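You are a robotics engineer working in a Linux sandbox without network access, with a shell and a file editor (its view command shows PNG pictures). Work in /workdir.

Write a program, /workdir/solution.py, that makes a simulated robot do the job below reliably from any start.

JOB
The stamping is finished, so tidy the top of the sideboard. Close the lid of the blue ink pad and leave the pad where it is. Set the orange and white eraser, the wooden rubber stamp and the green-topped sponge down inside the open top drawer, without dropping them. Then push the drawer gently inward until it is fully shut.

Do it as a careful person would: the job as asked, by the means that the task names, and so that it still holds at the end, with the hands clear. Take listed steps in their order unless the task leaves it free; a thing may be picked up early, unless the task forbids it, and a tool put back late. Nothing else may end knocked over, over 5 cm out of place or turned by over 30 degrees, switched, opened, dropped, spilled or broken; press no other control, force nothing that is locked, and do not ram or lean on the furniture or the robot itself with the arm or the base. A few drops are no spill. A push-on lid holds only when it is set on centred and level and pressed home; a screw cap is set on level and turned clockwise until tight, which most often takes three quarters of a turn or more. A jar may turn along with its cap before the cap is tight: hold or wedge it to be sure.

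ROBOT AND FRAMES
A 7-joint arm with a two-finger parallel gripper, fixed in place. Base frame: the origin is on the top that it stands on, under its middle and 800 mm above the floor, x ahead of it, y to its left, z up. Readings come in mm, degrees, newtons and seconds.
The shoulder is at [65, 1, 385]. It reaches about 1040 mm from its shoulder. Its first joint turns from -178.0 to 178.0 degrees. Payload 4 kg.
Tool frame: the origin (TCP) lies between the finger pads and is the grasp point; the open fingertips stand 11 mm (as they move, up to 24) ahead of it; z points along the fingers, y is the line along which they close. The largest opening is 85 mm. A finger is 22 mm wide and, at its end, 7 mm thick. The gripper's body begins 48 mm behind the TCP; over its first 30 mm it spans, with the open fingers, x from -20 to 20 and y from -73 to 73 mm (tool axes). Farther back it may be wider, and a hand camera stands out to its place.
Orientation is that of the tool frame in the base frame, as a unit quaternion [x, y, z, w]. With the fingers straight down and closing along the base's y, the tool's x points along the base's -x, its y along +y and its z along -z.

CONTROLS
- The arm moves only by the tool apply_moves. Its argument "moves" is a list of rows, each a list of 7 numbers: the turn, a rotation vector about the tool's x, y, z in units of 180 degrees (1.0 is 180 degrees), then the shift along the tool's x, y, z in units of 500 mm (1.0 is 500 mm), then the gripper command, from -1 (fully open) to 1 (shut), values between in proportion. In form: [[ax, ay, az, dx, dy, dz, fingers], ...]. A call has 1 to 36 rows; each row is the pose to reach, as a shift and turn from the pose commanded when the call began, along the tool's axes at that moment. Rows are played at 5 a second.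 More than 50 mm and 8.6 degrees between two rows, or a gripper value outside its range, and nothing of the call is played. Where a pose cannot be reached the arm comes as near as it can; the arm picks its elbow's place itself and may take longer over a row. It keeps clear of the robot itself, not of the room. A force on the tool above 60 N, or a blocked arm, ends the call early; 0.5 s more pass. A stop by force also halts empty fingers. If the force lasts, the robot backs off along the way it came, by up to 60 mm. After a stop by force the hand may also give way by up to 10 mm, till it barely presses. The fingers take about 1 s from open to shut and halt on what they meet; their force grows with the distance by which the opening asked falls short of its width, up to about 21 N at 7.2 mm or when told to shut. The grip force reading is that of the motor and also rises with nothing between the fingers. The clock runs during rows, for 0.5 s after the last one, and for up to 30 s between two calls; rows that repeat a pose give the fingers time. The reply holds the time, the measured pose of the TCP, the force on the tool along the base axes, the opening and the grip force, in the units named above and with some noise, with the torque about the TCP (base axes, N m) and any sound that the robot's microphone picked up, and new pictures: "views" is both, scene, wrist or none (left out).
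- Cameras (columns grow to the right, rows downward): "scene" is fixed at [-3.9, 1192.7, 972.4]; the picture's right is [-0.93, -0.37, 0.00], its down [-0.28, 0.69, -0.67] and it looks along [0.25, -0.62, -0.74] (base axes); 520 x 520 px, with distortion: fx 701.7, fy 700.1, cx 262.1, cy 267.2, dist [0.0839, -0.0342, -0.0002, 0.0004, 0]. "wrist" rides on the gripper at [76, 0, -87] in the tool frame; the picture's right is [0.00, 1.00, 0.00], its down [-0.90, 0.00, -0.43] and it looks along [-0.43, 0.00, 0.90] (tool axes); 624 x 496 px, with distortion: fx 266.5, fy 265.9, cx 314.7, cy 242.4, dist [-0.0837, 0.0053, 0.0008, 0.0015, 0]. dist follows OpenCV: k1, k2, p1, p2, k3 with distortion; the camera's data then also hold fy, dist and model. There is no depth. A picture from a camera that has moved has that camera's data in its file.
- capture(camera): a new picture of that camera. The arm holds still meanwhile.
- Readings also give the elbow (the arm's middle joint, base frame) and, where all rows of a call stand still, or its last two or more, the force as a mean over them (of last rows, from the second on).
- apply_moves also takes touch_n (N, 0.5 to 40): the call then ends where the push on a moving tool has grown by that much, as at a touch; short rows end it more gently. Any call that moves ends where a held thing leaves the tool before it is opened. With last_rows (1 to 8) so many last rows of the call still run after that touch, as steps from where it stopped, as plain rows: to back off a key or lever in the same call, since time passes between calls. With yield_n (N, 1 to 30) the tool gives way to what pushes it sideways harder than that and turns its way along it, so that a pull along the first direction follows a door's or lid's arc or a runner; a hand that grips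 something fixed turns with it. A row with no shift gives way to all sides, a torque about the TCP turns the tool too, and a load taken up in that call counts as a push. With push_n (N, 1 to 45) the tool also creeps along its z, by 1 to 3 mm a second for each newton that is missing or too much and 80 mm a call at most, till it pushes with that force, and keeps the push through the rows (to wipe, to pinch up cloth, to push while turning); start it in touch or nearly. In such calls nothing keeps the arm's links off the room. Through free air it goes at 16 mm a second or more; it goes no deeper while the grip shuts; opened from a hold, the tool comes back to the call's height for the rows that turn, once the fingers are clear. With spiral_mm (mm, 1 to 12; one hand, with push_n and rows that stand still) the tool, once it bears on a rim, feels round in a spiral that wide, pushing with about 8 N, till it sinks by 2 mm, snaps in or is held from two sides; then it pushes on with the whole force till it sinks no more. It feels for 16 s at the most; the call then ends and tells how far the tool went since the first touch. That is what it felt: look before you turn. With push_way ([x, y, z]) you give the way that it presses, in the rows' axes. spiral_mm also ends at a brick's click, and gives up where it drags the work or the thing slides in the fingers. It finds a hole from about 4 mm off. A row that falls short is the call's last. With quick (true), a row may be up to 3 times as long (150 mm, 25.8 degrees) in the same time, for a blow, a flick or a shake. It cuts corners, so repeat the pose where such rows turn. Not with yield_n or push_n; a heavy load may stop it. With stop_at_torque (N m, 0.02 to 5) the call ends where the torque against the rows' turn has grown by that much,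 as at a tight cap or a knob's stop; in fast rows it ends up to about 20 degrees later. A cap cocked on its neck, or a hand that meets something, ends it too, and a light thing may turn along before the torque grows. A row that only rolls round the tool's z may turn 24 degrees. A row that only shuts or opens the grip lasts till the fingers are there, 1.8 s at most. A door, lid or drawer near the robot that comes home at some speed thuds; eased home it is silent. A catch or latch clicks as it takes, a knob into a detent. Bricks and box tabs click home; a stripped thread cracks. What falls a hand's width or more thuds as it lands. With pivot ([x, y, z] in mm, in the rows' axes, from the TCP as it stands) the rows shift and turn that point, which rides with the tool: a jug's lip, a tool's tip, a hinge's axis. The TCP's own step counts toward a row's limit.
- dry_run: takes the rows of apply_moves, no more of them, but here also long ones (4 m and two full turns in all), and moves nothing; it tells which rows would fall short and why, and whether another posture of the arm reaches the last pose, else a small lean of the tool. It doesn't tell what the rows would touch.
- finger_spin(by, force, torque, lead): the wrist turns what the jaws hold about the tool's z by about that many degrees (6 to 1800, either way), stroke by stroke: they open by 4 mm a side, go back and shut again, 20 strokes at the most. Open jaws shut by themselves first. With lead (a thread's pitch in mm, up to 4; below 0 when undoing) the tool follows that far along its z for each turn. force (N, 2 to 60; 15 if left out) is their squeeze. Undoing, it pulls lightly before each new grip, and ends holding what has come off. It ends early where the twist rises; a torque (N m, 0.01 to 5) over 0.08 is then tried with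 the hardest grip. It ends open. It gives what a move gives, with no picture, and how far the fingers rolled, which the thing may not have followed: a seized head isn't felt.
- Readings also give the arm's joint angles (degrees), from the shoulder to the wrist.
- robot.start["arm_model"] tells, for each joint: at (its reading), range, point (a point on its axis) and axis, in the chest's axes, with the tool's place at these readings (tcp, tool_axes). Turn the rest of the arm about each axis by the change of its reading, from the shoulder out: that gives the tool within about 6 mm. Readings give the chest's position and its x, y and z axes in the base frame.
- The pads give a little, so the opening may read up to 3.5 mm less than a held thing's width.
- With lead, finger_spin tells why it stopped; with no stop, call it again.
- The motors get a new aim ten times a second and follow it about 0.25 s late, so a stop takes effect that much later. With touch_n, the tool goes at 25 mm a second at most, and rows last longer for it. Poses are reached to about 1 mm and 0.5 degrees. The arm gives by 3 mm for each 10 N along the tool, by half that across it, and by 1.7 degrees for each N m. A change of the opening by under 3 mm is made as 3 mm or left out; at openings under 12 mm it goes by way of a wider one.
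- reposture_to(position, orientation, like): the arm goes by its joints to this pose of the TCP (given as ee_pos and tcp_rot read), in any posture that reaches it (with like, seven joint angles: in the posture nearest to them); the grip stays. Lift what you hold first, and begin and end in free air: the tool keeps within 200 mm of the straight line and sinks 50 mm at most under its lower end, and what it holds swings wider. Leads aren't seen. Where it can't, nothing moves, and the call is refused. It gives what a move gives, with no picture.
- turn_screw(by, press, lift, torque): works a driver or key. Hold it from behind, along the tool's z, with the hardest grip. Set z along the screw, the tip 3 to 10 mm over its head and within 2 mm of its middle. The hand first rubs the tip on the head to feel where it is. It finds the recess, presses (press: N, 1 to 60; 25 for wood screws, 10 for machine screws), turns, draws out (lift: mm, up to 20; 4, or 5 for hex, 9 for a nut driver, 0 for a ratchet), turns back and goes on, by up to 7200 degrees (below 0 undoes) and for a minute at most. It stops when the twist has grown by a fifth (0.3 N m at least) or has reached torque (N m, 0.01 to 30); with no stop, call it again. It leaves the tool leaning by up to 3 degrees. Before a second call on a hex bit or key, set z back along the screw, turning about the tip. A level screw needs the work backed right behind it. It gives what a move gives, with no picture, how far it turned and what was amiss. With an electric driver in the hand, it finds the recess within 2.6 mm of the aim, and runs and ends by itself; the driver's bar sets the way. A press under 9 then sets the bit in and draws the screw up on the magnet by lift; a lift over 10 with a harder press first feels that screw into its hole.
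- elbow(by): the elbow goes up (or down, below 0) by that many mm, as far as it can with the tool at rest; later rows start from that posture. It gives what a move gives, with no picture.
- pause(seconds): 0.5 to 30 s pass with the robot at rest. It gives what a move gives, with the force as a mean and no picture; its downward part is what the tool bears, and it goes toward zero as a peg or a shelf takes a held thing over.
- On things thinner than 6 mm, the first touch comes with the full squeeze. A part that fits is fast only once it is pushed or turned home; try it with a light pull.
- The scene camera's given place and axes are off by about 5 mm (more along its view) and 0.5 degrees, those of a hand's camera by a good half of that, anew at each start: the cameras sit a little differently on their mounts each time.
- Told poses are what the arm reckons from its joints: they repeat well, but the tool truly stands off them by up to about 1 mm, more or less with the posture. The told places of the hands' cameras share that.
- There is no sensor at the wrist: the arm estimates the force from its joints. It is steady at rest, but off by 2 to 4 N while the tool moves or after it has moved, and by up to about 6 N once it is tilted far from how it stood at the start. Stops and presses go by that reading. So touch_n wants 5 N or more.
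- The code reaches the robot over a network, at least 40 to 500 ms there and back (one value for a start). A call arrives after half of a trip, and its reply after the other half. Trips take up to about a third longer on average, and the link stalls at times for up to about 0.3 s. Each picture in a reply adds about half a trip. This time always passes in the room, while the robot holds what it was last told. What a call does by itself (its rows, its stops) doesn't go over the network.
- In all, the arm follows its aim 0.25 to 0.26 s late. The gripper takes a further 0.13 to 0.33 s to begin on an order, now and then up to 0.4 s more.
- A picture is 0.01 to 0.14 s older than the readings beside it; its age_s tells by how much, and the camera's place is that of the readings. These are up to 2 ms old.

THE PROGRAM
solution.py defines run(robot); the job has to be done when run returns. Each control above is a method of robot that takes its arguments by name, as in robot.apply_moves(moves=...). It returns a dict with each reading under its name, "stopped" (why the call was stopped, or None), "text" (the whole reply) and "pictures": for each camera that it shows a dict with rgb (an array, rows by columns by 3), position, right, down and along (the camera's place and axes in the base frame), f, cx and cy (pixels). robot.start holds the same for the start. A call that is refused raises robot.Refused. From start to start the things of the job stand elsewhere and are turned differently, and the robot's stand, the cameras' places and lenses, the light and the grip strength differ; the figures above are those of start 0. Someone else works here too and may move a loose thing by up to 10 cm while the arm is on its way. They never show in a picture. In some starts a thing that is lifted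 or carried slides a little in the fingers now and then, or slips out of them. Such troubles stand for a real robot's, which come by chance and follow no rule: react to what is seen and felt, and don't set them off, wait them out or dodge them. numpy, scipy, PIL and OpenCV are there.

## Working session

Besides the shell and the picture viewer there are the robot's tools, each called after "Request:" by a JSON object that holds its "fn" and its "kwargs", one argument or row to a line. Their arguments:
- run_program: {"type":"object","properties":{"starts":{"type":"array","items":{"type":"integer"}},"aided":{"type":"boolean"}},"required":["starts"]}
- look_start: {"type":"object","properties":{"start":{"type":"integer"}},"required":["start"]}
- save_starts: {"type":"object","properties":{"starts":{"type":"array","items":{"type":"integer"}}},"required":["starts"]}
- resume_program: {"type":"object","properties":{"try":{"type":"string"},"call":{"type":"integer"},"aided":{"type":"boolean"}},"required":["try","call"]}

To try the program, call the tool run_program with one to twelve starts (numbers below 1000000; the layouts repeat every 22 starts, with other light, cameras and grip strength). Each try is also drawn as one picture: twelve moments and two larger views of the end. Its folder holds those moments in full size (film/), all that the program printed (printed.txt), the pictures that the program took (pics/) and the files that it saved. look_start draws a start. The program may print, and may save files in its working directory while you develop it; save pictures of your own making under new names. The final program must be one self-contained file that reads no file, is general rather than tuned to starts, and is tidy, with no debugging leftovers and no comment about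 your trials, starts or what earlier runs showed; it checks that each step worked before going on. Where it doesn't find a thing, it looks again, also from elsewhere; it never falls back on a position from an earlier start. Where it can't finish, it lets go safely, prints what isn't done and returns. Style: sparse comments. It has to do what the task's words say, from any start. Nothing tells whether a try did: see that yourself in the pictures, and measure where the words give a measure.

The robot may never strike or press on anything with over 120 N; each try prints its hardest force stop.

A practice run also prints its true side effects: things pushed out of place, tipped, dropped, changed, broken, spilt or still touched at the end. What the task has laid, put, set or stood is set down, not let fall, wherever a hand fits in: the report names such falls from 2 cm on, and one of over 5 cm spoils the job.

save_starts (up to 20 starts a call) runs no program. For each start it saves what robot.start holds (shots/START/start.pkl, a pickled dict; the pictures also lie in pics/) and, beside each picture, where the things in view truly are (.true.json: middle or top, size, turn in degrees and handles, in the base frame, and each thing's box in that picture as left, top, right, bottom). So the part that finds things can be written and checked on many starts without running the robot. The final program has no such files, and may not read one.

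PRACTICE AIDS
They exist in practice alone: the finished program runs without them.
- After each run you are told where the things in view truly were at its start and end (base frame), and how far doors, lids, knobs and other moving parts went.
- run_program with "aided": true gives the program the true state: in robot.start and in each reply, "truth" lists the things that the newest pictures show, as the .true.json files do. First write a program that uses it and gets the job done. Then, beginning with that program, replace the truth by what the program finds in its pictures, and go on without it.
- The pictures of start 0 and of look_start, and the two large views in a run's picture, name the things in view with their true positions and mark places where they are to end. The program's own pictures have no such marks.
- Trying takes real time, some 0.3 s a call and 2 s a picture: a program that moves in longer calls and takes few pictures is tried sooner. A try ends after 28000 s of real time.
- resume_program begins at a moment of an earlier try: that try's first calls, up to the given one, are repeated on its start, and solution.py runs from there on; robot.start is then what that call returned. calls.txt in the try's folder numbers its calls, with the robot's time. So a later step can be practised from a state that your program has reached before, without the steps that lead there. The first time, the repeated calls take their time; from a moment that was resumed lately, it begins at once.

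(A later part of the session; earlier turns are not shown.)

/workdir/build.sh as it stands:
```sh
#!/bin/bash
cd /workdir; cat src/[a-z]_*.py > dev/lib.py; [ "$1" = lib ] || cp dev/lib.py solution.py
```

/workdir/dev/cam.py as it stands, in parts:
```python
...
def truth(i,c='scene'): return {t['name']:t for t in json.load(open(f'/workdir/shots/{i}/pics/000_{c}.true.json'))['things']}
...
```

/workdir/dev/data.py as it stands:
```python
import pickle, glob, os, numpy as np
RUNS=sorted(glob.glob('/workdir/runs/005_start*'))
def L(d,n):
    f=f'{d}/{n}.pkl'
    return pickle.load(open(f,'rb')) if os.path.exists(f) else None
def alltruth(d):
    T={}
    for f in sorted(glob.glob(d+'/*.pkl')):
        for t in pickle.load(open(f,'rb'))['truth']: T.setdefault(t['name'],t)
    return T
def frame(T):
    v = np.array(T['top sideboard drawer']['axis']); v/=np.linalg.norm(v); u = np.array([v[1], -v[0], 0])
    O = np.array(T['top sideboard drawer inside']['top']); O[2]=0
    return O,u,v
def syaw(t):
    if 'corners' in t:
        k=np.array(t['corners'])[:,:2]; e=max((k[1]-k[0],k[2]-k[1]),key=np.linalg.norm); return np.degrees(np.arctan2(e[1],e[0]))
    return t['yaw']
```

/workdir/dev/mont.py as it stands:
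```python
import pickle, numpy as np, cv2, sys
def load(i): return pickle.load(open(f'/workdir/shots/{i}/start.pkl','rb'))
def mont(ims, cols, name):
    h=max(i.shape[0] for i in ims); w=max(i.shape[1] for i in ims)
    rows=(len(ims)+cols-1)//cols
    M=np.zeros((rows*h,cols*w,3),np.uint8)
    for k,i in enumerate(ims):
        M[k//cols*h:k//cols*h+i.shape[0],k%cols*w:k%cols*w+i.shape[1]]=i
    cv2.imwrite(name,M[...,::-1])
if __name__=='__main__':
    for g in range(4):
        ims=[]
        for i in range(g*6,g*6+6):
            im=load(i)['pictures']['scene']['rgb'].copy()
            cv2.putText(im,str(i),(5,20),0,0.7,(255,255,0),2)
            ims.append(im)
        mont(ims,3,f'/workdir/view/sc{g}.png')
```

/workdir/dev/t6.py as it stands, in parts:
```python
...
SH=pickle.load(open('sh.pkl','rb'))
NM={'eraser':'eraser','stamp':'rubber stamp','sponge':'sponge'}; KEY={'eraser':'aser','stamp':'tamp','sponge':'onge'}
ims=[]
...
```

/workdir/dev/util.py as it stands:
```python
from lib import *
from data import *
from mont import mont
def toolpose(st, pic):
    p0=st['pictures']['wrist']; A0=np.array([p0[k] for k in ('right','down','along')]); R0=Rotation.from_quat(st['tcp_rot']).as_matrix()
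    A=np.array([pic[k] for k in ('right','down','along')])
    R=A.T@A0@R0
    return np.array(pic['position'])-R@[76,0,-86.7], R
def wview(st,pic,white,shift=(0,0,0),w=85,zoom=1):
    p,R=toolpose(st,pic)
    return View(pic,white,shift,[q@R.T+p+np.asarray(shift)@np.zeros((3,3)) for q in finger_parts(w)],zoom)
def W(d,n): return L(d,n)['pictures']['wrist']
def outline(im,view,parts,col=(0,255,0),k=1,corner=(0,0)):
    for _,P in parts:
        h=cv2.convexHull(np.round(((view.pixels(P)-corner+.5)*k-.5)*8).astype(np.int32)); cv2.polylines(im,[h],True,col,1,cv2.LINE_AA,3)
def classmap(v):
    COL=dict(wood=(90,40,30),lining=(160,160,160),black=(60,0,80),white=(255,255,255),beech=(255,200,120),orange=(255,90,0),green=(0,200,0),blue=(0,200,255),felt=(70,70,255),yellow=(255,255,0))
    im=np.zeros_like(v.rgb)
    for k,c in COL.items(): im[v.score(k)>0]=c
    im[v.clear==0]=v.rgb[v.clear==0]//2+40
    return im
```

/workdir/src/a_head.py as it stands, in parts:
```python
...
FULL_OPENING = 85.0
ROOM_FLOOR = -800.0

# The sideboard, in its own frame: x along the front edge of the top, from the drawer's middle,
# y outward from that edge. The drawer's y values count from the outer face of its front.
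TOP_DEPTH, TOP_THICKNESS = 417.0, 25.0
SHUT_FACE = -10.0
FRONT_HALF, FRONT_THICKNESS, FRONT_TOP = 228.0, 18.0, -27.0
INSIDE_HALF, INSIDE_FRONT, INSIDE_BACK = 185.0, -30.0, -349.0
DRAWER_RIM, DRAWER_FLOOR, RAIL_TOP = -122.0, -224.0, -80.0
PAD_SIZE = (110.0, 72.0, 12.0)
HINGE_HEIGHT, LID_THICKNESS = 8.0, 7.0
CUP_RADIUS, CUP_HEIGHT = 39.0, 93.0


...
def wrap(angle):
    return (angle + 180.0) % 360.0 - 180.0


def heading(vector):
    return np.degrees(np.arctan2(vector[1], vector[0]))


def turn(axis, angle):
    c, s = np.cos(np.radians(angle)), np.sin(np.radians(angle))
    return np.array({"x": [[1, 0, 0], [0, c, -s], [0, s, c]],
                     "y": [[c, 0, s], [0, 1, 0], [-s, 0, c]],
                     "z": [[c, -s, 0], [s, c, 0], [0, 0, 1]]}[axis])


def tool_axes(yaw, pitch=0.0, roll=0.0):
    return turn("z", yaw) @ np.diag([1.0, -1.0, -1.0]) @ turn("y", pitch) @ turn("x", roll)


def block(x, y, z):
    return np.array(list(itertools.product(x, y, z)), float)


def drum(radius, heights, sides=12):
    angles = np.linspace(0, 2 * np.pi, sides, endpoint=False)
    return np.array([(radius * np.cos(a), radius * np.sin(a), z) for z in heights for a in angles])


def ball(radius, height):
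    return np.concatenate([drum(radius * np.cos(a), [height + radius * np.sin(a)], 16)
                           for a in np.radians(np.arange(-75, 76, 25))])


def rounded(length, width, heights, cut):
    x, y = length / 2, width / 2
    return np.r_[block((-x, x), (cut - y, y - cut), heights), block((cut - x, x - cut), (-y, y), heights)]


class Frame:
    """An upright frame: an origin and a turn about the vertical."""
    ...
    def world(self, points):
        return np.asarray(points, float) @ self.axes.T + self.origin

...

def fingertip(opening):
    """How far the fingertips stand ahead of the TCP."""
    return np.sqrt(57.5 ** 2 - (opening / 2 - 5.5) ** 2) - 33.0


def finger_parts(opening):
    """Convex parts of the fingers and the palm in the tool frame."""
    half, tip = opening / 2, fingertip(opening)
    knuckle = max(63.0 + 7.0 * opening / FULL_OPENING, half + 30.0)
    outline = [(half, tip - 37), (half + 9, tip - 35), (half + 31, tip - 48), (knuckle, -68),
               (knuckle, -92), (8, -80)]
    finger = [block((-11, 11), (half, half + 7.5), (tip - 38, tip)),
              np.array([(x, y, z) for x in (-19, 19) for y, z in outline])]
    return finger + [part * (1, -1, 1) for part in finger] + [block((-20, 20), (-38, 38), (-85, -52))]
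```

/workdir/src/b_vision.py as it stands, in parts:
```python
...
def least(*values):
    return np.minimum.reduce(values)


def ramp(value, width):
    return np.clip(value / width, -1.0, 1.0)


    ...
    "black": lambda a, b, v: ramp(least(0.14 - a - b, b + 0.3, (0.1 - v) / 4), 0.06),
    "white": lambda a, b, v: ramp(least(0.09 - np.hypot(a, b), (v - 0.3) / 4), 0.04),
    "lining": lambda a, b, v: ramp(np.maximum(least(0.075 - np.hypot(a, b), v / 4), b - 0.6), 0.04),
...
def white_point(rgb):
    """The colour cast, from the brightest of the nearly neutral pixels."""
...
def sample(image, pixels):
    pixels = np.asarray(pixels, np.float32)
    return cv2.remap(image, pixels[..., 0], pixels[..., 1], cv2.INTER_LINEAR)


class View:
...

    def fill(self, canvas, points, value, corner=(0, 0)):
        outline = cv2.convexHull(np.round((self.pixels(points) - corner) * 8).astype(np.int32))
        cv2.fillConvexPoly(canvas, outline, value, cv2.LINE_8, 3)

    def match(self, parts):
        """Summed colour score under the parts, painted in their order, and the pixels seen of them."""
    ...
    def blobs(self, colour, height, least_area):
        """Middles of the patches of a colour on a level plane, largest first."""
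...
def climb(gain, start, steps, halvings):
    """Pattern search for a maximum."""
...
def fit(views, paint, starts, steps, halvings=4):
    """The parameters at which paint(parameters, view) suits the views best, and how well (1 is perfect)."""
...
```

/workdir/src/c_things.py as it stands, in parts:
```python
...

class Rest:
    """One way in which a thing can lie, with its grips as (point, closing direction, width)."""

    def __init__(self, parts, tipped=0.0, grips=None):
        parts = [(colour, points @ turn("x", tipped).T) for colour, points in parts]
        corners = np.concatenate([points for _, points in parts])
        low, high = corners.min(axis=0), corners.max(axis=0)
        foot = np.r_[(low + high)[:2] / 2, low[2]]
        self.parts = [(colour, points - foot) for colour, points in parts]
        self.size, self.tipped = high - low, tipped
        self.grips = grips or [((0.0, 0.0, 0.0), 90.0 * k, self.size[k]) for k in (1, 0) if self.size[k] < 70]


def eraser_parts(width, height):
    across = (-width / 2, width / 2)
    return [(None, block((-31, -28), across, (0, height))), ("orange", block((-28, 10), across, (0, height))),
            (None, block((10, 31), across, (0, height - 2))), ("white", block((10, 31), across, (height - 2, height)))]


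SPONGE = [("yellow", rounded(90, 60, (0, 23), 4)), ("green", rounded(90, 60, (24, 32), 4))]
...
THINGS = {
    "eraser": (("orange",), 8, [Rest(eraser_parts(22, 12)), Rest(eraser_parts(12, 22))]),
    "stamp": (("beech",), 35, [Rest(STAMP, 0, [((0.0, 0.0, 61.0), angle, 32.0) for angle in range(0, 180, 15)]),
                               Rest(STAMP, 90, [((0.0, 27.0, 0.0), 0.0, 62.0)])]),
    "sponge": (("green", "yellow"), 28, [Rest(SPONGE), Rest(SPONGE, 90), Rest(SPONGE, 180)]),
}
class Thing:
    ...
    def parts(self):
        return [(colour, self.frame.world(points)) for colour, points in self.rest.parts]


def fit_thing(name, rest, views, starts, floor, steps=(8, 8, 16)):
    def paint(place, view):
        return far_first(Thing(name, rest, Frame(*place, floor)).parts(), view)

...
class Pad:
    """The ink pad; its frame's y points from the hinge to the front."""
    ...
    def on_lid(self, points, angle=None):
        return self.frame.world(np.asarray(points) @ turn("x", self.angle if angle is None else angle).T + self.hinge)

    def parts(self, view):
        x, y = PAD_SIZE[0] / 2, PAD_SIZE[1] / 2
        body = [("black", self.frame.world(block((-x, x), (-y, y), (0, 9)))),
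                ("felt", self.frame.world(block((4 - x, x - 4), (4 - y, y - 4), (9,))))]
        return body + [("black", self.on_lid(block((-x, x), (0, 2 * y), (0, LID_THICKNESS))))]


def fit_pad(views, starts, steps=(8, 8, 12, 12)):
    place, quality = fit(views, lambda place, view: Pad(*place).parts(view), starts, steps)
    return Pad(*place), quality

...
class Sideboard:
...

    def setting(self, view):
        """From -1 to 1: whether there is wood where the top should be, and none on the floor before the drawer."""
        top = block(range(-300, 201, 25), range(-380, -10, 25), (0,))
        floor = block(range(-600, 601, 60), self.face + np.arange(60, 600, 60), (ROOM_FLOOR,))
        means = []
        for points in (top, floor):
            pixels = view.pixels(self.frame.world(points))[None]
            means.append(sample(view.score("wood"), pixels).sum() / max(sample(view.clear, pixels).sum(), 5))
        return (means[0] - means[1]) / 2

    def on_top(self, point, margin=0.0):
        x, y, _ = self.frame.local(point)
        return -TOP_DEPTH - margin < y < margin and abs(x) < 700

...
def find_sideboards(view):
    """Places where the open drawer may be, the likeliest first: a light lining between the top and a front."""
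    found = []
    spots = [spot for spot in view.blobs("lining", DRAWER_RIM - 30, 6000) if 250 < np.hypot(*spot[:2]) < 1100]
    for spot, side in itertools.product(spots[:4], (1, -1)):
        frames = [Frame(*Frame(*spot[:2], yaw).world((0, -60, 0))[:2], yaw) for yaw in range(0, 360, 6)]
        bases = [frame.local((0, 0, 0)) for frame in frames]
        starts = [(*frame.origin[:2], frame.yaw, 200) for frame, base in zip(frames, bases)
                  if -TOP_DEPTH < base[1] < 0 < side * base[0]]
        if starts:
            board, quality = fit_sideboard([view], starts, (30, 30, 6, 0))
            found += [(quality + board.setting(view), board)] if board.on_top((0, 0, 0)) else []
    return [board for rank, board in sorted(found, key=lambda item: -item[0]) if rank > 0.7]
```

View /workdir/view/a.png

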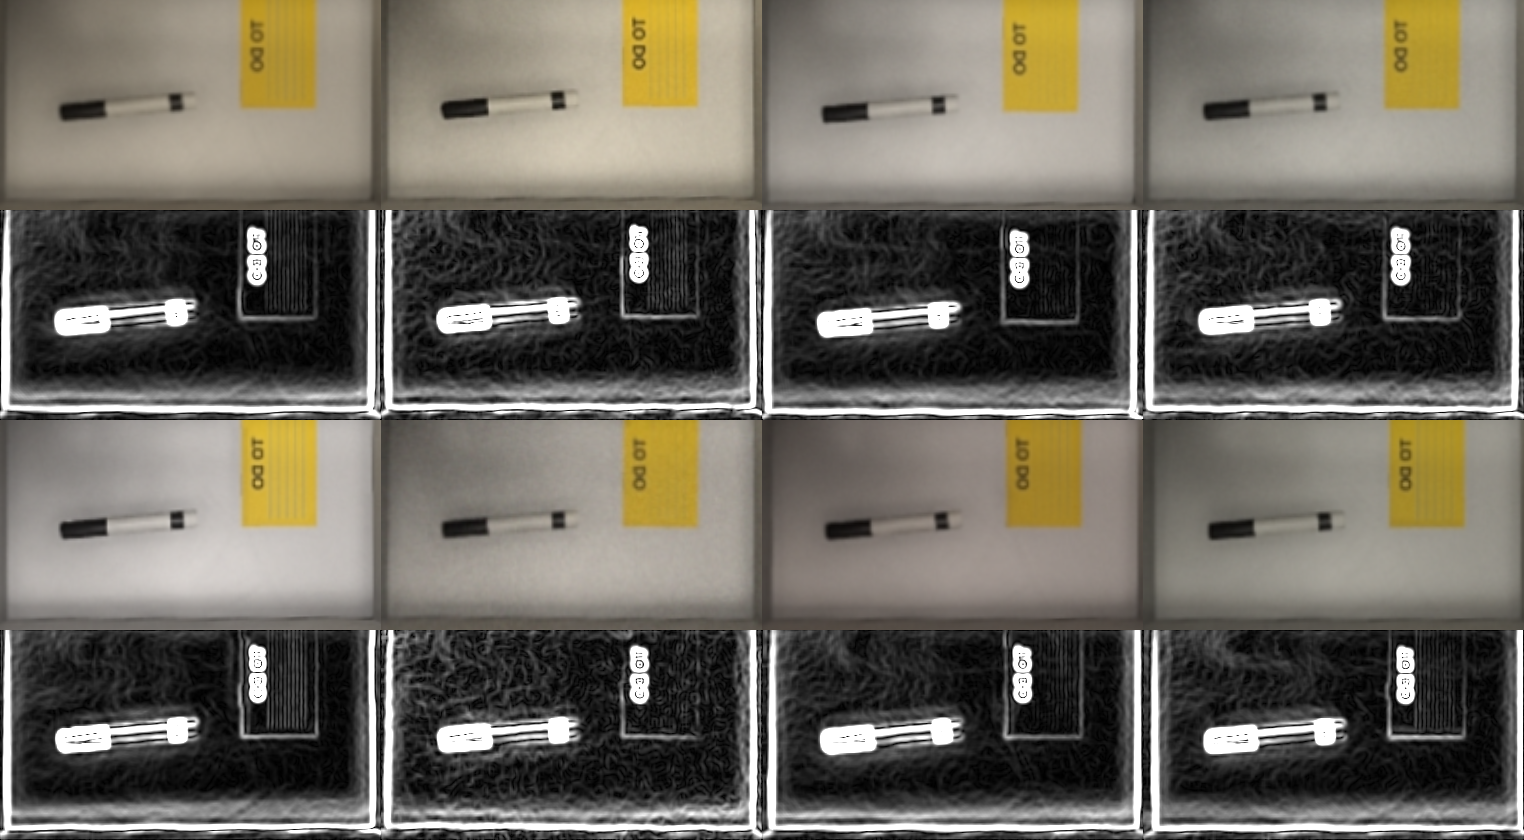

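```bash
cd /workdir; python - <<'E'
s=open('src/b_vision.py').read()
s=s.replace('''    def fill(self, canvas''','''    def flattened(self, grid):
        """The slopes of the log brightness over a grid of points, and which of the points are seen."""
        pixels = self.pixels(grid)
        value = sample(self.logs[2], pixels)
        return cv2.Sobel(value, -1, 1, 0) / 8, cv2.Sobel(value, -1, 0, 1) / 8, sample(self.clear, pixels)

    def fill(self, canvas''')
s=s.replace("(v - 0.3) / 4), 0.04),","(v - 0.15) / 4), 0.04),\n    \"glossy white\": lambda a, b, v: ramp(least(0.12 - np.hypot(a, b), (v - 0.8) / 4), 0.04),")
open('src/b_vision.py','w').write(s)

s=open('src/a_head.py').read()
s=s.replace('''def fingertip(opening)''','''class Solid:
    """An upright box in a frame, grown sideways by a radius."""

    def __init__(self, frame, low, high, radius=0.0):
        self.frame, self.low, self.high, self.radius = frame, np.array(low, float), np.array(high, float), radius

    def distance(self, points):
        local = self.frame.local(points)
        x, y, z = np.moveaxis(np.maximum(self.low - local, local - self.high), -1, 0)
        side = corner_distance(x, y) - self.radius
        return corner_distance(side, z)


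def corner_distance(a, b):
    return np.where((a > 0) & (b > 0), np.hypot(a, b), np.maximum(a, b))


def post(frame, x, y, top, radius=0.0):
    """A solid that reaches all the way down, so that what clears it can also come down from above."""
    return Solid(frame, (x[0], y[0], -FAR), (x[-1], y[-1], top), radius)


def fingertip(opening)''')
s=s.replace("ROOM_FLOOR = -800.0\n","ROOM_FLOOR = -800.0\nFAR = 3000.0\n")
s=s.replace("CUP_RADIUS, CUP_HEIGHT = 39.0, 93.0","CUP_RADIUS, CUP_HEIGHT = 39.0, 93.0\nSCALE_SIZE = (170.0, 220.0, 18.0)")
s=s.replace('''def ball(''','''def lattice(xs, ys, z):
    x, y = np.meshgrid(xs, ys)
    return np.dstack([x, y, np.full(x.shape, z)])


def ball(''')
open('src/a_head.py','w').write(s)

s=open('src/c_things.py').read()
a=s.index("class Rest:"); b=s.index("def eraser_parts")
s=s[:a]+'''class Rest:
    """One way in which a thing can lie, with its grips as (point, the tool's yaw, width)."""

    def __init__(self, parts, tipped=0.0, grips=None):
        parts = [(colour, points @ turn("x", tipped).T) for colour, points in parts]
        corners = np.concatenate([points for _, points in parts])
        low, high = corners.min(axis=0), corners.max(axis=0)
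        foot = np.r_[(low + high)[:2] / 2, low[2]]
        self.parts = [(colour, points - foot) for colour, points in parts]
        self.size = length, width, height = high - low
        self.grips = grips or [((x, 0.0, height / 2), 0.0, width) for x in (0.0, -length / 6, length / 6)]
        if not grips and length < 70:
            self.grips.append(((0.0, 0.0, height / 2), 90.0, length))


'''+s[b:]
s=s.replace("[((0.0, 27.0, 0.0), 0.0, 62.0)]","[((0.0, 26.0, 18.0), 90.0, 61.0), ((0.0, -22.0, 16.0), 90.0, 32.0)]")
s=s.replace('''        return [(colour, self.frame.world(points)) for colour, points in self.rest.parts]
''','''        return [(colour, self.frame.world(points)) for colour, points in self.rest.parts]

    def solids(self):
        return [post(self.frame, *np.sort(points[:, :2], axis=0).T + [[1], [1]] * np.array([0]), points[:, 2].max())
                for _, points in self.rest.parts]
'''.replace(" + [[1], [1]] * np.array([0])",""))
s=s.replace('''        return body + [("black", self.on_lid(block((-x, x), (0, 2 * y), (0, LID_THICKNESS))))]
''','''        return body + [("black", self.on_lid(block((-x, x), (0, 2 * y), (0, LID_THICKNESS))))]

    def solids(self):
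        parts = [self.frame.local(points) for _, points in self.parts(None)]
        return [post(self.frame, *np.sort(points[:, :2], axis=0).T, points[:, 2].max()) for points in parts]
''')
s=s.replace('''    def setting(self''','''    def solids(self):
        inner, outside = self.face + INSIDE_FRONT, (-FRONT_HALF, FRONT_HALF)
        return [post(self.frame, (-FAR, FAR), (-FAR, 0), 0),
                post(self.frame, outside, (self.face - FRONT_THICKNESS, self.face), FRONT_TOP),
                post(self.frame, outside, (inner, self.face), DRAWER_RIM),
                post(self.frame, (INSIDE_HALF, FRONT_HALF), (0, self.face), RAIL_TOP),
                post(self.frame, (-FRONT_HALF, -INSIDE_HALF), (0, self.face), RAIL_TOP)]

    def wall(self):
        return post(self.frame, (-FAR, FAR), (-FAR, -TOP_DEPTH), FAR)

    def setting(self''')
s=s.replace("if 250 < np.hypot(*spot[:2]) < 1100]","if 320 < np.hypot(*spot[:2]) < 1000]")
s+='''

def find_cups(views, board):
    """Solids for mugs and glasses, from the rings of their rims."""
    grid = board.frame.world(lattice(np.arange(-560, 560, 2.0), np.arange(-TOP_DEPTH - 20, 20, 2.0), CUP_HEIGHT))
    x, y, _ = np.moveaxis(lattice(np.arange(-48, 49, 2.0), np.arange(-48, 49, 2.0), 0), -1, 0)
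    ring, angle = np.exp(-((np.hypot(x, y) - CUP_RADIUS) / 2.5) ** 2), np.arctan2(y, x)
    ring /= ring.sum()
    votes = seen = 0
    for view in views:
        gx, gy, clear = view.flattened(grid)
        weight = clear / (gx ** 2 + gy ** 2 + 0.02 ** 2)
        votes += cv2.filter2D((gx ** 2 - gy ** 2) * weight, -1, ring * np.cos(2 * angle))
        votes += cv2.filter2D(2 * gx * gy * weight, -1, ring * np.sin(2 * angle))
        seen += cv2.filter2D(clear.astype(np.float32), -1, ring)
    score = votes / np.maximum(seen, 1.0)
    cups = []
    while score.max() > 0.47:
        row, column = np.unravel_index(score.argmax(), score.shape)
        cv2.circle(score, (int(column), int(row)), int(CUP_RADIUS * 0.9), 0, -1)
        cups.append(cup_solids(grid[row, column], views))
    return cups


def cup_solids(middle, views):
    body, handle = drum(CUP_RADIUS + 4, (0, CUP_HEIGHT + 3), 16), block((60, 70), (-5, 5), (30, 70))
    frames = [Frame(*middle[:2], yaw) for yaw in range(0, 360, 6)]
    scores = [sum(view.match([("blue", frame.world(handle)), (None, frame.world(body))])[0] for view in views)
              for frame in frames]
    frame = frames[np.argmax(scores)]
    solids = [post(frame, (0,), (0,), CUP_HEIGHT + 3, CUP_RADIUS + 3)]
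    return solids + ([post(frame, (0, 64), (0,), CUP_HEIGHT - 8, 9)] if max(scores) > 10 else [])


def find_scale(views, board):
    length, width, height = SCALE_SIZE

    def paint(place, view):
        return [("glossy white", Frame(*place).world(rounded(length, width, (height,), 10)))]

    spots = [spot for view in views for spot in view.blobs("glossy white", height, 6000)[:2] if board.on_top(spot)]
    if not spots:
        return []
    place, quality = fit(views, paint, [(*spot[:2], yaw) for spot in spots for yaw in range(0, 180, 45)], (20, 20, 12))
    return [post(Frame(*place), (-length / 2, length / 2), (-width / 2, width / 2), height + 5)] if quality > 0.5 else []


def find_contents(view, board):
    """Solids for what lies on the drawer's floor: raised things, and flat yellow ones."""
    xs, ys = np.arange(14 - INSIDE_HALF, INSIDE_HALF - 14), np.arange(-10, board.face + INSIDE_FRONT - 20)
    grid = board.frame.world(lattice(xs, ys, DRAWER_FLOOR + 5))
    gx, gy, _ = view.flattened(grid)
    flat = (sample(view.score("yellow"), view.pixels(grid)) > 0).astype(np.uint8)
    flat = cv2.morphologyEx(flat, cv2.MORPH_CLOSE, np.ones((21, 21), np.uint8))
    raised = (np.hypot(gx, gy) > 0.027) & (cv2.dilate(flat, np.ones((11, 11), np.uint8)) == 0)
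    raised = cv2.morphologyEx(raised.astype(np.uint8), cv2.MORPH_CLOSE, np.ones((15, 15), np.uint8))

    def solids(mask, height, halo):
        outlines, _ = cv2.findContours(mask, cv2.RETR_EXTERNAL, cv2.CHAIN_APPROX_SIMPLE)
        boxes = [cv2.minAreaRect(outline) for outline in outlines if cv2.contourArea(outline) > 120]
        return [post(Frame(*board.frame.world((xs[0] + x, ys[0] + y, 0))[:2], board.frame.yaw + yaw),
                     (halo - length / 2, length / 2 - halo), (halo - width / 2, width / 2 - halo), DRAWER_FLOOR + height)
                for (x, y), (length, width), yaw in boxes]

    return solids(raised, 20, 3), solids(flat, 20, 0)
'''
open('src/c_things.py','w').write(s)
E
cat > src/d_plan.py <<'E'


# ---------------------------------------------------------------- planning

BASE = Frame(0, 0, 0)
SHOULDER, UPPER_ARM, FOREARM, WRIST = np.array([60.0, 0.0, 385.0]), 421.0, 314.0, 311.0
CAMERA = np.array([76.0, 0.0, -86.7])
ROBOT = [post(BASE, (-120, 120), (-120, 220), 100), post(BASE, (60,), (0,), 450, 55), post(BASE, (-75,), (180,), FAR, 35)]
ROBOT_OUTLINE = [block((-120, 120), (-120, 220), (58, 100)), drum(110, (0, 60)), drum(50, (100, 400)) + (60, 0, 0),
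                 drum(40, (100, 400)) + (-75, 180, 0)]
PITCHES = (0, 12, -12, 24, -24, 36, -36)
LEAST_GAP = 4.0


def outline_points(corners, spacing=11.0):
    corners = np.array(corners, float)
    steps = [np.linspace(a, b, int(np.linalg.norm(b - a) / spacing) + 1, endpoint=False)
             for a, b in zip(corners, corners[1:])]
    return np.concatenate(steps + [corners[-1:]])


def hand_points(opening):
    """Points on the skin of the hand and the wrist, in the tool frame."""
    half, tip = opening / 2, fingertip(opening)
    knuckle = knuckle_reach(opening)
    finger = outline_points([(11, half, tip), (11, half + 7.5, tip), (11, half + 7.5, tip - 33), (19, half + 9, tip - 35),
                             (19, half + 31, tip - 48), (19, knuckle, -68), (19, knuckle, -92)])
    palm = outline_points([(20, half, tip - 38), (20, 10, -50), (30, 10, -90)], 20)
    quarter = np.r_[finger, palm]
    return np.concatenate([quarter * (x, y, 1) for x in (1, -1) for y in (1, -1)] + [
        block((-55, -35), (-16, 16), (-125, -83)), block((45, 65, 95), (-15, 15), (-115, -82)),
        block((70,), (-45, 0, 45), (-170, -150)), block((40,), (-45, 45), (-170, -150)),
        drum(46, np.arange(-130, -270, -25), 10), drum(62, (-270, -315, -360), 10)])


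def carried(poses, points):
    """Points that ride with the tool, at each of the poses."""
    poses = np.asarray(poses, float)
    return points @ np.swapaxes(tool_axes(poses), -1, -2) + poses[..., None, :3]


def clearance(points, solids):
    return np.min([solid.distance(points).min(axis=-1) for solid in solids], axis=0)


def azimuth(poses):
    return np.degrees(np.arctan2(poses[..., 1] - SHOULDER[1], poses[..., 0] - SHOULDER[0]))


def unwound(poses):
    """The same poses, with the yaw that keeps the last joint nearest to its middle."""
    poses = np.array(poses, float)
    poses[..., 3] = azimuth(poses) + wrap(poses[..., 3] - azimuth(poses))
    return poses


def strain(poses):
    """A cost for poses near the limits of the arm; beyond them it is huge."""
    poses = np.asarray(poses, float)
    span = np.linalg.norm(carried(poses, np.array([[0, 0, -WRIST]]))[..., 0, :] - SHOULDER, axis=-1)
    twist = np.abs(wrap(poses[..., 3] - azimuth(poses)))
    spare = np.minimum(UPPER_ARM + FOREARM - 12 - span, span - 252)
    return 0.01 * twist + 0.1 * np.maximum(25 - spare, 0) + np.where((spare < 0) | (twist > 160), 100 - spare, 0)


def comfort(gap, enough):
    """A merit for a clearance: it grows quickly up to enough, then hardly; too little is ruled out."""
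    return np.minimum(gap, enough) + 0.1 * np.minimum(gap, 3 * enough) - np.where(gap < LEAST_GAP, 100, 0)


def ranked(items, merits):
    return [items[k] for k in np.argsort(-np.asarray(merits), kind="stable") if merits[k] > -50]


class Grasp:
    """A pose of the tool in the frame of a thing, so that the thing stays level wherever it is taken."""

    def __init__(self, rest, point, yaw, width, pitch):
        self.rest, self.width = rest, width
        self.opening, self.release = min(width + 22, FULL_OPENING), min(width + 14, FULL_OPENING)
        axes = tool_axes((0, 0, 0, yaw, pitch, 0))
        tip = fingertip(width if rest.firm else 0.3 * width)
        position = np.array(point) - (tip - min(point[2], 23)) * axes[:, 2]
        lowest = position[2] + tip * axes[2, 2] - 11 * abs(axes[2, 0])
        position[2] += max((2.0 if rest.firm else 4.0) - lowest, 0)
        self.local = np.r_[position, yaw, pitch, 0]
        length, breadth, height = rest.size / (2, 2, 1)
        ring = [(length, breadth), (-length, breadth), (-length, -breadth), (length, -breadth), (length, breadth)]
        foot = np.c_[outline_points(ring, 16), np.zeros(len(outline_points(ring, 16)))]
        self.load = (np.r_[foot, drum(min(breadth, 17), (height - 17,), 8)] - position) @ axes
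        self.cost = 0.15 * abs(pitch) + 0.2 * abs(point[0]) + (3 if width > rest.size[1] + 5 else 0)

    def pose(self, frame):
        return unwound(np.r_[frame.world(self.local[:3]), self.local[3:] + (frame.yaw, 0, 0)])

    def thing_frame(self, pose):
        yaw = pose[3] - self.local[3]
        x, y, z = pose[:3] - turn("z", yaw) @ self.local[:3]
        return Frame(x, y, yaw, z)


def plan_grasps(thing, solids):
    """The ways to take a thing, the best first."""
    grasps = [Grasp(thing.rest, point, yaw + flip, width, pitch)
              for point, yaw, width in thing.rest.grips for flip in (0, 180) for pitch in PITCHES]
    merits = []
    for grasp in grasps:
        pose = grasp.pose(thing.frame)
        hand = np.r_[hand_points(grasp.opening), hand_points(grasp.width)]
        merits.append(comfort(clearance(carried(pose, hand), solids), 12) - grasp.cost - strain(pose))
    return ranked(grasps, merits)


def plan_spots(grasp, frame, area, solids, kept=(), shunned=()):
    """Tool poses that set the thing down in an area of a frame, the best first, and the best merit.

    The thing also stays out of the kept solids, and off the shunned ones if that comes cheap.
    """
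    hand = hand_points(grasp.release)
    (x0, x1), (y0, y1), floor = area

    def poses(places):
        x, y, yaw = np.moveaxis(np.asarray(places, float), -1, 0)
        position = frame.world(np.stack([x, y, 0 * x + floor + grasp.local[2]], axis=-1))
        return np.concatenate([position, np.stack([yaw + frame.yaw, 0 * x + grasp.local[4], 0 * x], axis=-1)], axis=-1)

    def merit(places):
        pose = poses(places)
        load = carried(pose, grasp.load)
        gap = np.minimum(clearance(carried(pose, hand), solids), clearance(load, [*solids, *kept]))
        overlap = np.clip(-clearance(load, shunned), 0, 20) if shunned else 0
        outside = (np.abs(places[..., 0] - (x0 + x1) / 2) > (x1 - x0) / 2) | (np.abs(places[..., 1] - (y0 + y1) / 2) > (y1 - y0) / 2)
        return np.minimum(gap, 14) + 0.1 * np.minimum(gap, 40) - strain(pose) - 0.1 * overlap - 200 * outside, gap

    grid = block(np.linspace(x0, x1, 11), np.linspace(y0, y1, 6), range(0, 360, 30))
    starts = grid[np.argsort(-merit(grid)[0])[:5]]
    found = sorted((climb(lambda place: merit(place)[0], start, (12, 10, 12), 2) for start in starts), key=lambda f: -f[1])
    found = [(place, value) for place, value in found if merit(place)[1] >= LEAST_GAP and value > -50]
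    return [unwound(poses(place)) for place, _ in found], (found[0][1] if found else -np.inf)


def room_for(grasp, pose):
    """Solids round the thing and the lower part of the hand at a pose."""
    frame = Frame(*pose[:2], pose[3], pose[2] - grasp.local[2])
    points = frame.local(carried(pose, np.r_[hand_points(grasp.release), grasp.load]))
    layers = [(low, points[points[:, 2] < high]) for low, high in ((-50, 35), (35, 90))]
    return [Solid(frame, (*layer[:, :2].min(axis=0), low), (*layer[:, :2].max(axis=0), FAR), 4) for low, layer in layers]


def plan_lid_pushes(pad, solids):
    """Paths on which the shut fingertips push the lid over from behind, the best first."""
    radius = PAD_SIZE[1] - 12
    arc = [(radius * np.cos(a), HINGE_HEIGHT + radius * np.sin(a))
           for a in np.radians(np.linspace(min(pad.angle + 30, 90), 25, 6))]
    if pad.angle > 70:
        _, y, z = pad.frame.local(pad.on_lid((0, PAD_SIZE[1], LID_THICKNESS)))
        arc = [(min(y - pad.hinge[1] - 10, -10), min(z - 8, arc[0][1])), (-5, min(z - 8, arc[0][1]))] + arc[1:]
    arc.append((arc[-1][0], PAD_SIZE[2] + 3))
    tips = block((-11, 11), (-7.5, 7.5), (fingertip(0),))
    paths, costs = [], []
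    for x, yaw, pitch in itertools.product((0, -20, 20, -38, 38), range(0, 360, 30), (0, 15, -15, 30, -30)):
        corners = tips @ tool_axes((0, 0, 0, yaw, pitch, 0)).T
        lead = np.array([corners[:, 0].mean(), corners[:, 1].max(), corners[:, 2].min()])
        points = pad.frame.world([(x, pad.hinge[1] + y, z) for y, z in arc] - lead)
        path = np.c_[points, np.tile((pad.frame.yaw + yaw, pitch, 0), (len(arc), 1))]
        path[:, 3] = unwound(path[0])[3]
        paths.append(path)
        costs.append(0.1 * abs(x) + 0.15 * abs(pitch) + (1.5 if yaw % 90 else 0))
    checked = np.array(paths)[:, (0, len(arc) // 2, -1)]
    gaps = clearance(carried(checked, hand_points(0)), solids).min(axis=1)
    return ranked(paths, comfort(gaps, 18) - strain(checked).max(axis=1) - costs)


def plan_vantages(point, height, solids):
    """Poses at a height with the camera above a point, or as near to that as there is room for."""
    shifts = block((0, -40, 40, -90, 90), (0, -40, 40, -90, 90), (0,))
    angles = block(range(0, 360, 30), (10, 25), (0,))
    poses = np.array([np.r_[np.r_[point[:2], height] + shift, angle] for shift in shifts for angle in angles])
    poses[:, :2] -= (tool_axes(poses) @ CAMERA)[:, :2]
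    gaps = clearance(carried(poses, hand_points(FULL_OPENING)), solids)
    offsets = np.repeat(np.linalg.norm(shifts, axis=1), len(angles))
    return ranked(unwound(poses), comfort(gaps - 15, 15) - 2 * strain(poses) - 0.12 * offsets)


def plan_drawer_push(board):
    """Poses that carry the shut fingertips from before the open drawer's front to just past its shut place.

    The hand leans outward, as it has to under the top's overhang, wherever the reach allows it.
    """
    toward_robot = np.sign(board.frame.local((0, 0, 0))[0])
    faces = np.r_[np.arange(board.face + 22, SHUT_FACE + 30, -30), SHUT_FACE - 8]
    for x in toward_robot * np.array([0, 50, 100, 150]):
        path = []
        for y in faces:
            options = np.array([np.r_[board.frame.world((x, y, FRONT_TOP - 38)), board.frame.yaw + 90, -lean, 0]
                                for lean in range(38, 11, -2)])
            options[:, :3] -= tool_axes(options) @ (-11, 0, fingertip(0))
            path += list(options[strain(options) < 3][:1])
        if len(path) == len(faces) and path[-1][4] < -35:
            path = np.array(path)
            path[:, 3] = unwound(path[0])[3]
            yield path
E
python - <<'E'
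s=open('/workdir/src/a_head.py').read()
s=s.replace('''def tool_axes(yaw, pitch=0.0, roll=0.0):
    return turn("z", yaw) @ np.diag([1.0, -1.0, -1.0]) @ turn("y", pitch) @ turn("x", roll)
''','''def tool_axes(poses):
    angles = np.asarray(poses, float)[..., 3:] * (1, -1, 1) + (0, 0, 180)
    return Rotation.from_euler("ZYX", angles.reshape(-1, 3), degrees=True).as_matrix().reshape(*angles.shape, 3)
''')
s=s.replace('''def finger_parts(opening):''','''def knuckle_reach(opening):
    return max(63.0 + 7.0 * opening / FULL_OPENING, opening / 2 + 30.0)


def finger_parts(opening):''').replace('''    half, tip = opening / 2, fingertip(opening)
    knuckle = max(63.0 + 7.0 * opening / FULL_OPENING, half + 30.0)
''','''    half, tip, knuckle = opening / 2, fingertip(opening), knuckle_reach(opening)
''')
open('/workdir/src/a_head.py','w').write(s)
s=open('/workdir/src/c_things.py').read()
s=s.replace("def __init__(self, parts, tipped=0.0, grips=None):","def __init__(self, parts, tipped=0.0, grips=None, firm=True):").replace("        self.size = length, width, height = high - low\n","        self.size = length, width, height = high - low\n        self.firm = firm\n")
s=s.replace("[Rest(SPONGE), Rest(SPONGE, 90), Rest(SPONGE, 180)]","[Rest(SPONGE, tipped, firm=False) for tipped in (0, 90, 180)]")
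open('/workdir/src/c_things.py','w').write(s)
E
./build.sh lib; cd dev; sed -i 's/\[q@R.T+p+np.asarray(shift)@np.zeros((3,3)) for q in finger_parts(w)\]/[q@R.T+p for q in finger_parts(w)]+ROBOT_OUTLINE/' util.py; cat > t15.py <<'E'
from util import *
import time
SH=pickle.load(open('sh.pkl','rb')); ims=[]
def sol(im,V,s,col,z0):
    r=s.radius; P=block((s.low[0]-r,s.high[0]+r),(s.low[1]-r,s.high[1]+r),(s.high[2],)) if r<20 else drum(r,(s.high[2],),20); outline(im,V,[(0,s.frame.world(P))],col)
for d in RUNS:
    st=L(d,'start'); wh=white_point(W(d,'s1')['rgb']); T=alltruth(d); O,u,v=frame(T); yaw=heading(u)
    V={n:wview(st,W(d,n),wh,SH[d]) for n in ('s1','s2','s3')}; vs=list(V.values()); t=time.time()
    b=Sideboard(*(O-20*v)[:2],yaw,220); cups=find_cups(vs,b); sc=find_scale(vs,b); ra,fl=find_contents(V['s1'],b)
    print(d[-2:],[(b.frame.local(c[0].frame.origin)[:2].round().tolist(),len(c),round(wrap(c[0].frame.yaw-yaw))) for c in cups],[b.frame.local(s.frame.origin)[:2].round().tolist() for s in sc],[(b.frame.local(s.frame.origin)[:2].round().tolist(),(2*s.high[:2]).round().tolist()) for s in ra+fl],round(time.time()-t,1))
    for n in ('s1','s2','s3'):
        im=V[n].rgb.copy(); im[V[n].clear==0]//=2
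        for s in sum(cups,[])+sc+ra+fl: sol(im,V[n],s,(0,255,0),0)
        ims.append(cv2.resize(im,None,fx=.6,fy=.6,interpolation=cv2.INTER_AREA))
mont(ims[3:9],3,'/workdir/view/a.png')
E
python t15.py
```

```text
45 [([-136.0, -381.0], 2, 153), ([-10.0, -379.0], 1, -81)] [[309.0, -134.0]] [([-66.0, 87.0], [21.0, 133.0]), ([87.0, 38.0], [97.0, 74.0])] 0.1
46 [([-198.0, -327.0], 2, 150), ([-72.0, -325.0], 1, -108)] [[309.0, -136.0]] [([-65.0, 85.0], [20.0, 133.0]), ([88.0, 37.0], [74.0, 95.0])] 0.1
47 [([-260.0, -323.0], 2, 150), ([-134.0, -323.0], 1, -108)] [[309.0, -132.0]] [([-64.0, 89.0], [20.0, 136.0]), ([88.0, 40.0], [73.0, 101.0])] 0.1
49 [([-136.0, -293.0], 2, 153), ([-10.0, -291.0], 1, -9)] [[308.0, -138.0]] [([-65.0, 86.0], [20.0, 133.0]), ([89.0, 39.0], [97.0, 73.0])] 0.1
52 [([-136.0, -363.0], 2, 153), ([-10.0, -361.0], 1, 45)] [[309.0, -140.0]] [([-64.0, 85.0], [20.0, 134.0]), ([89.0, 38.0], [95.0, 73.0])] 0.1
53 [([-266.0, -327.0], 2, 153), ([-140.0, -325.0], 1, -105)] [[309.0, -135.0]] [([-65.0, 84.0], [21.0, 133.0]), ([90.0, 38.0], [95.0, 73.0])] 0.1
57 [([-256.0, -325.0], 2, 153), ([-130.0, -325.0], 1, -105)] [[311.0, -136.0]] [([-63.0, 85.0], [21.0, 133.0]), ([91.0, 37.0], [95.0, 74.0])] 0.1
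58 [([-230.0, -325.0], 2, 153), ([-108.0, -325.0], 1, -111)] [[313.0, -136.0]] [([-60.0, 86.0], [21.0, 132.0]), ([93.0, 38.0], [75.0, 96.0])] 0.1
59 [([-132.0, -381.0], 2, 153), ([-8.0, -379.0], 1, -81)] [[312.0, -134.0]] [([-61.0, 86.0], [21.0, 133.0]), ([92.0, 38.0], [97.0, 73.0])] 0.1
61 [([-136.0, -363.0], 2, 150), ([-10.0, -361.0], 1, 42)] [[308.0, -137.0]] [([-67.0, 85.0], [20.0, 133.0]), ([86.0, 38.0], [95.0, 73.0])] 0.1
62 [([-258.0, -323.0], 2, 150), ([-132.0, -323.0], 1, -108)] [[311.0, -134.0]] [([-60.0, 88.0], [20.0, 135.0]), ([92.0, 40.0], [100.0, 74.0])] 0.1
63 [([-258.0, -323.0], 2, 150), ([-134.0, -323.0], 1, -102)] [[309.0, -132.0]] [([-63.0, 87.0], [20.0, 134.0]), ([90.0, 39.0], [98.0, 74.0])] 0.1
```

View /workdir/view/a.png

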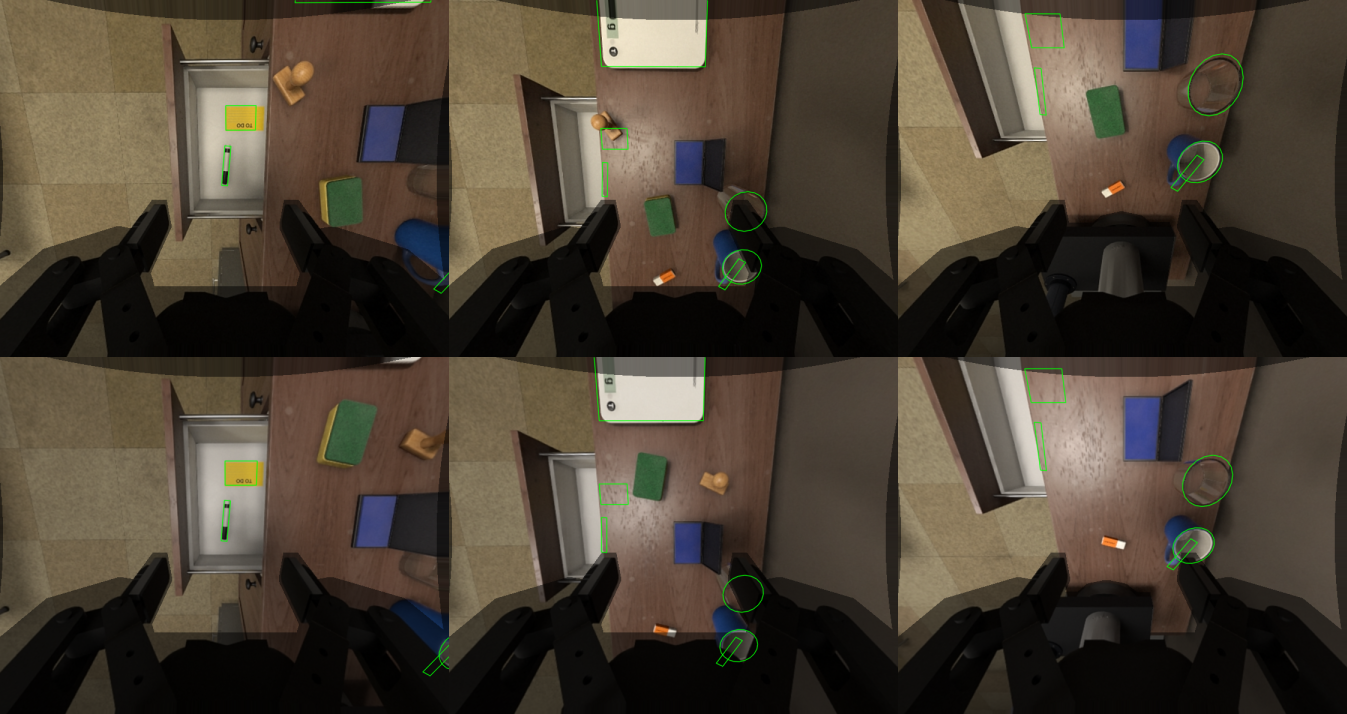

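```bash
cd /workdir/dev; cat > t16.py <<'E'
from util import *
import cam,time,sys
NM={'eraser':'eraser','stamp':'rubber stamp','sponge':'sponge'}
for i in (map(int,sys.argv[1:]) if sys.argv[1:] else range(22)):
    T={}
    for j in (i,i+22):
        if j<40:
            for c in ('scene','wrist'): T={**cam.truth(j,c),**T}
    O,u,v=frame(T); yaw=heading(u); b=Sideboard(*(O-20*v)[:2],yaw,220); F=b.frame; t=time.time()
    sub=lambda x,y,a=0: Frame(*F.world((x,y,0))[:2],yaw+a)
    tp=T['ink pad']; pad=Pad(*tp['centre'][:2],yaw,108)
    m=F.local(T['mug']['centre'])+(15,-9,0); mf=sub(m[0],m[1],152)
    cups=[post(mf,(0,),(0,),96,42),post(mf,(0,64),(0,),85,9),post(sub(m[0]+126,m[1]),(0,),(0,),96,42)]
    fixed=ROBOT+[b.wall(),post(sub(310,-135),(-85,85),(-110,110),23)]+cups
    th={n:Thing(n,THINGS[n][2][0],Frame(*T[NM[n]]['centre'][:2],syaw(T[NM[n]]))) for n in NM}
    S=fixed+sum((x.solids() for x in th.values()),[])
    p=plan_lid_pushes(pad,S)[0]; out=f"{i} lid x{pad.frame.local(p[0,:3])[0]:.0f} y{wrap(p[0,3]-yaw):.0f} p{p[0,4]:.0f} g{clearance(carried(p,hand_points(0)),S).min():.0f}"
    pad.angle=0; inside=b.solids()+[post(sub(-64,86,-5),(-67,67),(-10,10),-204)]; card=[post(sub(89,38),(-37,37),(-48,48),-204)]
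    area=((-150,150),(20,160),DRAWER_FLOOR)
    r=th['sponge'].rest; best=None
    for pitch in (0,12,-12):
        g=Grasp(r,*r.grips[0],pitch); ps,val=plan_spots(g,F,area,inside,(),card)
        if ps and (best is None or val-g.cost>best[0]): best=(val-g.cost,g,ps[0])
    kept=room_for(*best[1:]); out+=f" res{F.local(best[2][:3])[:2].round()}p{best[2][4]:.0f}"
    for n in NM:
        S=fixed+pad.solids()+sum((x.solids() for k,x in th.items() if k!=n),[])
        gs=plan_grasps(th[n],S); found=[]
        for k,g in enumerate(gs[:10]):
            ps,val=plan_spots(g,F,area,inside,kept if n!='sponge' else (),card)
            if ps: found.append((val-g.cost-0.3*k,k,g,ps[0],val))
            if val>8: break
        if not found: out+=f" | {n} NONE {len(gs)}"; del th[n]; continue
        _,k,g,ps,val=max(found,key=lambda f:f[0]); gp=g.pose(th[n].frame)
        out+=f" | {n[:2]} #{k} w{g.width:.0f} p{gp[4]:.0f} g{clearance(carried(gp,hand_points(g.opening)),S):.0f} s{strain(gp):.0f}>{F.local(ps[:3])[:2].round()} y{wrap(ps[3]-yaw):.0f} v{val:.0f}"
        inside+=Thing(n,g.rest,g.thing_frame(ps)).solids(); del th[n]
    dp=next(plan_drawer_push(b),None)
    print(out,'| push',dp is not None and (round(F.local(dp[0,:3])[0]),int(dp[0,4])),round(time.time()-t,1))
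E
cd ..; python - <<'E'
s=open('/workdir/src/c_things.py').read()
s=s.replace('''        return [post(self.frame, *np.sort(points[:, :2], axis=0).T, points[:, 2].max())
                for _, points in self.rest.parts]''','''        return [post(self.frame, *np.sort(points[:, :2], axis=0).T, points[:, 2].max()) for _, points in self.rest.parts]''')
open('/workdir/src/c_things.py','w').write(s)
E
./build.sh lib; cd dev; python t16.py
```

```text
Traceback (most recent call last):
  File "/workdir/dev/t16.py", line 24, in <module>
    kept=room_for(*best[1:]); out+=f" res{F.local(best[2][:3])[:2].round()}p{best[2][4]:.0f}"
                   ~~~~^^^^
TypeError: 'NoneType' object is not subscriptable
```

```bash
cd /workdir/dev; cat > t17.py <<'E'
from util import *
import cam
T=cam.truth(0); O,u,v=frame(T); yaw=heading(u); b=Sideboard(*(O-20*v)[:2],yaw,220); F=b.frame
sub=lambda x,y,a=0: Frame(*F.world((x,y,0))[:2],yaw+a)
inside=b.solids()+[post(sub(-64,86,-5),(-67,67),(-10,10),-204)]
r=THINGS['sponge'][2][0]; g=Grasp(r,*r.grips[0],0); print(g.local, F.local(SHOULDER))
for x,y,a in ((60,95,0),(60,115,-90),(60,80,90)):
    p=g.pose(Frame(*F.world((x,y,0))[:2],yaw+a,-224))
    print([round(clearance(carried(p,hand_points(74)),[s])) for s in inside],[round(clearance(carried(p,g.load),[s])) for s in inside],strain(p),np.linalg.norm(carried(p,np.array([[0,0,-WRIST]]))-SHOULDER))
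E
python t17.py
```

```text
[0.00000000e+00 1.02789252e-15 2.83933794e+01 0.00000000e+00
 0.00000000e+00 0.00000000e+00] [-507.70266889 -169.50461736  385.        ]
[26, 28, 16, 30, 190, 49] [65, 67, 55, 80, 200, 12] 0.24981802083174984 681.8627007962549
[20, 22, 14, 56, 176, 18] [70, 32, 20, 95, 215, 27] 1.1661777331341783 689.8673259631034
[25, 17, 10, 56, 176, 12] [35, 67, 55, 95, 215, 27] 0.6627457086469792 676.1853327427498
```

```bash
cd /workdir/dev; cat >> t17.py <<'E'
card=[post(sub(89,38),(-37,37),(-48,48),-204)]
print(plan_spots(g,F,((-150,150),(20,160),DRAWER_FLOOR),inside,(),card))
print(plan_spots(g,F,((-150,150),(20,160),DRAWER_FLOOR),inside,(),()))
E
python t17.py; sed -n 1,200p ../src/d_plan.py | grep -n "def plan_spots" -A28 | head -5; python - <<'E'
import sys; sys.path.insert(0,'/workdir/dev')
from util import *
import cam
for c in ('scene','wrist'):
  for j in (0,22): print(cam.truth(j,c).get('top sideboard drawer inside'))
E
```

```text
[0.00000000e+00 1.02789252e-15 2.83933794e+01 0.00000000e+00
 0.00000000e+00 0.00000000e+00] [-507.70266889 -169.50461736  385.        ]
[26, 28, 16, 30, 190, 49] [65, 67, 55, 80, 200, 12] 0.24981802083174984 681.8627007962549
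[20, 22, 14, 56, 176, 18] [70, 32, 20, 95, 215, 27] 1.1661777331341783 689.8673259631034
[25, 17, 10, 56, 176, 12] [35, 67, 55, 95, 215, 27] 0.6627457086469792 676.1853327427498
([], -inf)
([], -inf)
114:def plan_spots(grasp, frame, area, solids, kept=(), shunned=()):
115-    """Tool poses that set the thing down in an area of a frame, the best first, and the best merit.
116-
117-    The thing also stays out of the kept solids, and off the shunned ones if that comes cheap.
118-    """
{'name': 'top sideboard drawer inside', 'top': [285.0, 493.0, -224.0], 'size': [371.0, 319.0], 'yaw': -135.0}
{'name': 'top sideboard drawer inside', 'top': [285.0, 493.0, -224.0], 'size': [371.0, 319.0], 'yaw': -135.0}
{'name': 'top sideboard drawer inside', 'top': [285.0, 493.0, -224.0], 'size': [371.0, 319.0], 'yaw': -135.0}
{'name': 'top sideboard drawer inside', 'top': [285.0, 493.0, -224.0], 'size': [371.0, 319.0], 'yaw': -135.0}
```

```bash
cd /workdir/dev; sed -e 's/^    starts = grid\[np.argsort(-merit(grid)\[0\])\[:5\]\]/&; print(starts, merit(starts), poses(starts)[0], merit(np.array([60,95,0.])))/' lib.py > libd.py; sed -e 's/from util import \*/from util import *\nfrom libd import */' t17.py > t17d.py; python t17d.py | tail -8; rm libd.py t17d.py
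```

```text
[[-150.   48.  210.]
 [-150.   76.  210.]
 [-150.   20.  210.]
 [-150.  104.  210.]
 [-120.   48.  210.]] (array([94.7018072 , 89.58145893, 78.31489057, 75.5784534 , 72.7259872 ]), array([-25.97114317, -18.97114317, -49.33726113, -18.97114317,
       -25.97114317])) [ 159.13499295  406.7329727  -195.60662059  255.            0.
   -0.        ] (np.float64(13.194729145475474), np.float64(12.22231560573384))
([], -inf)
```

```bash
cd /workdir; sed -i 's/np.where((spare < 0) | (twist > 160), 100 - spare, 0)/100 * ((spare < 0) | (twist > 160))/' src/d_plan.py; ./build.sh lib; cd dev; python t16.py
```

```text
0 lid x0 y0 p0 g28 res[78. 88.]p0 | er #2 w22 p-12 g52 s1>[ -9. 132.] y-93 v13 | st #0 w32 p0 g41 s0>[-63. 127.] y-90 v10 | sp #0 w60 p0 g24 s1>[78. 88.] y39 v14 | push (0, -14) 2.0Traceback (most recent call last):
  File "/workdir/dev/t16.py", line 11, in <module>
    tp=T['ink pad']; pad=Pad(*tp['centre'][:2],yaw,108)
       ~^^^^^^^^^^^
KeyError: 'ink pad'
```

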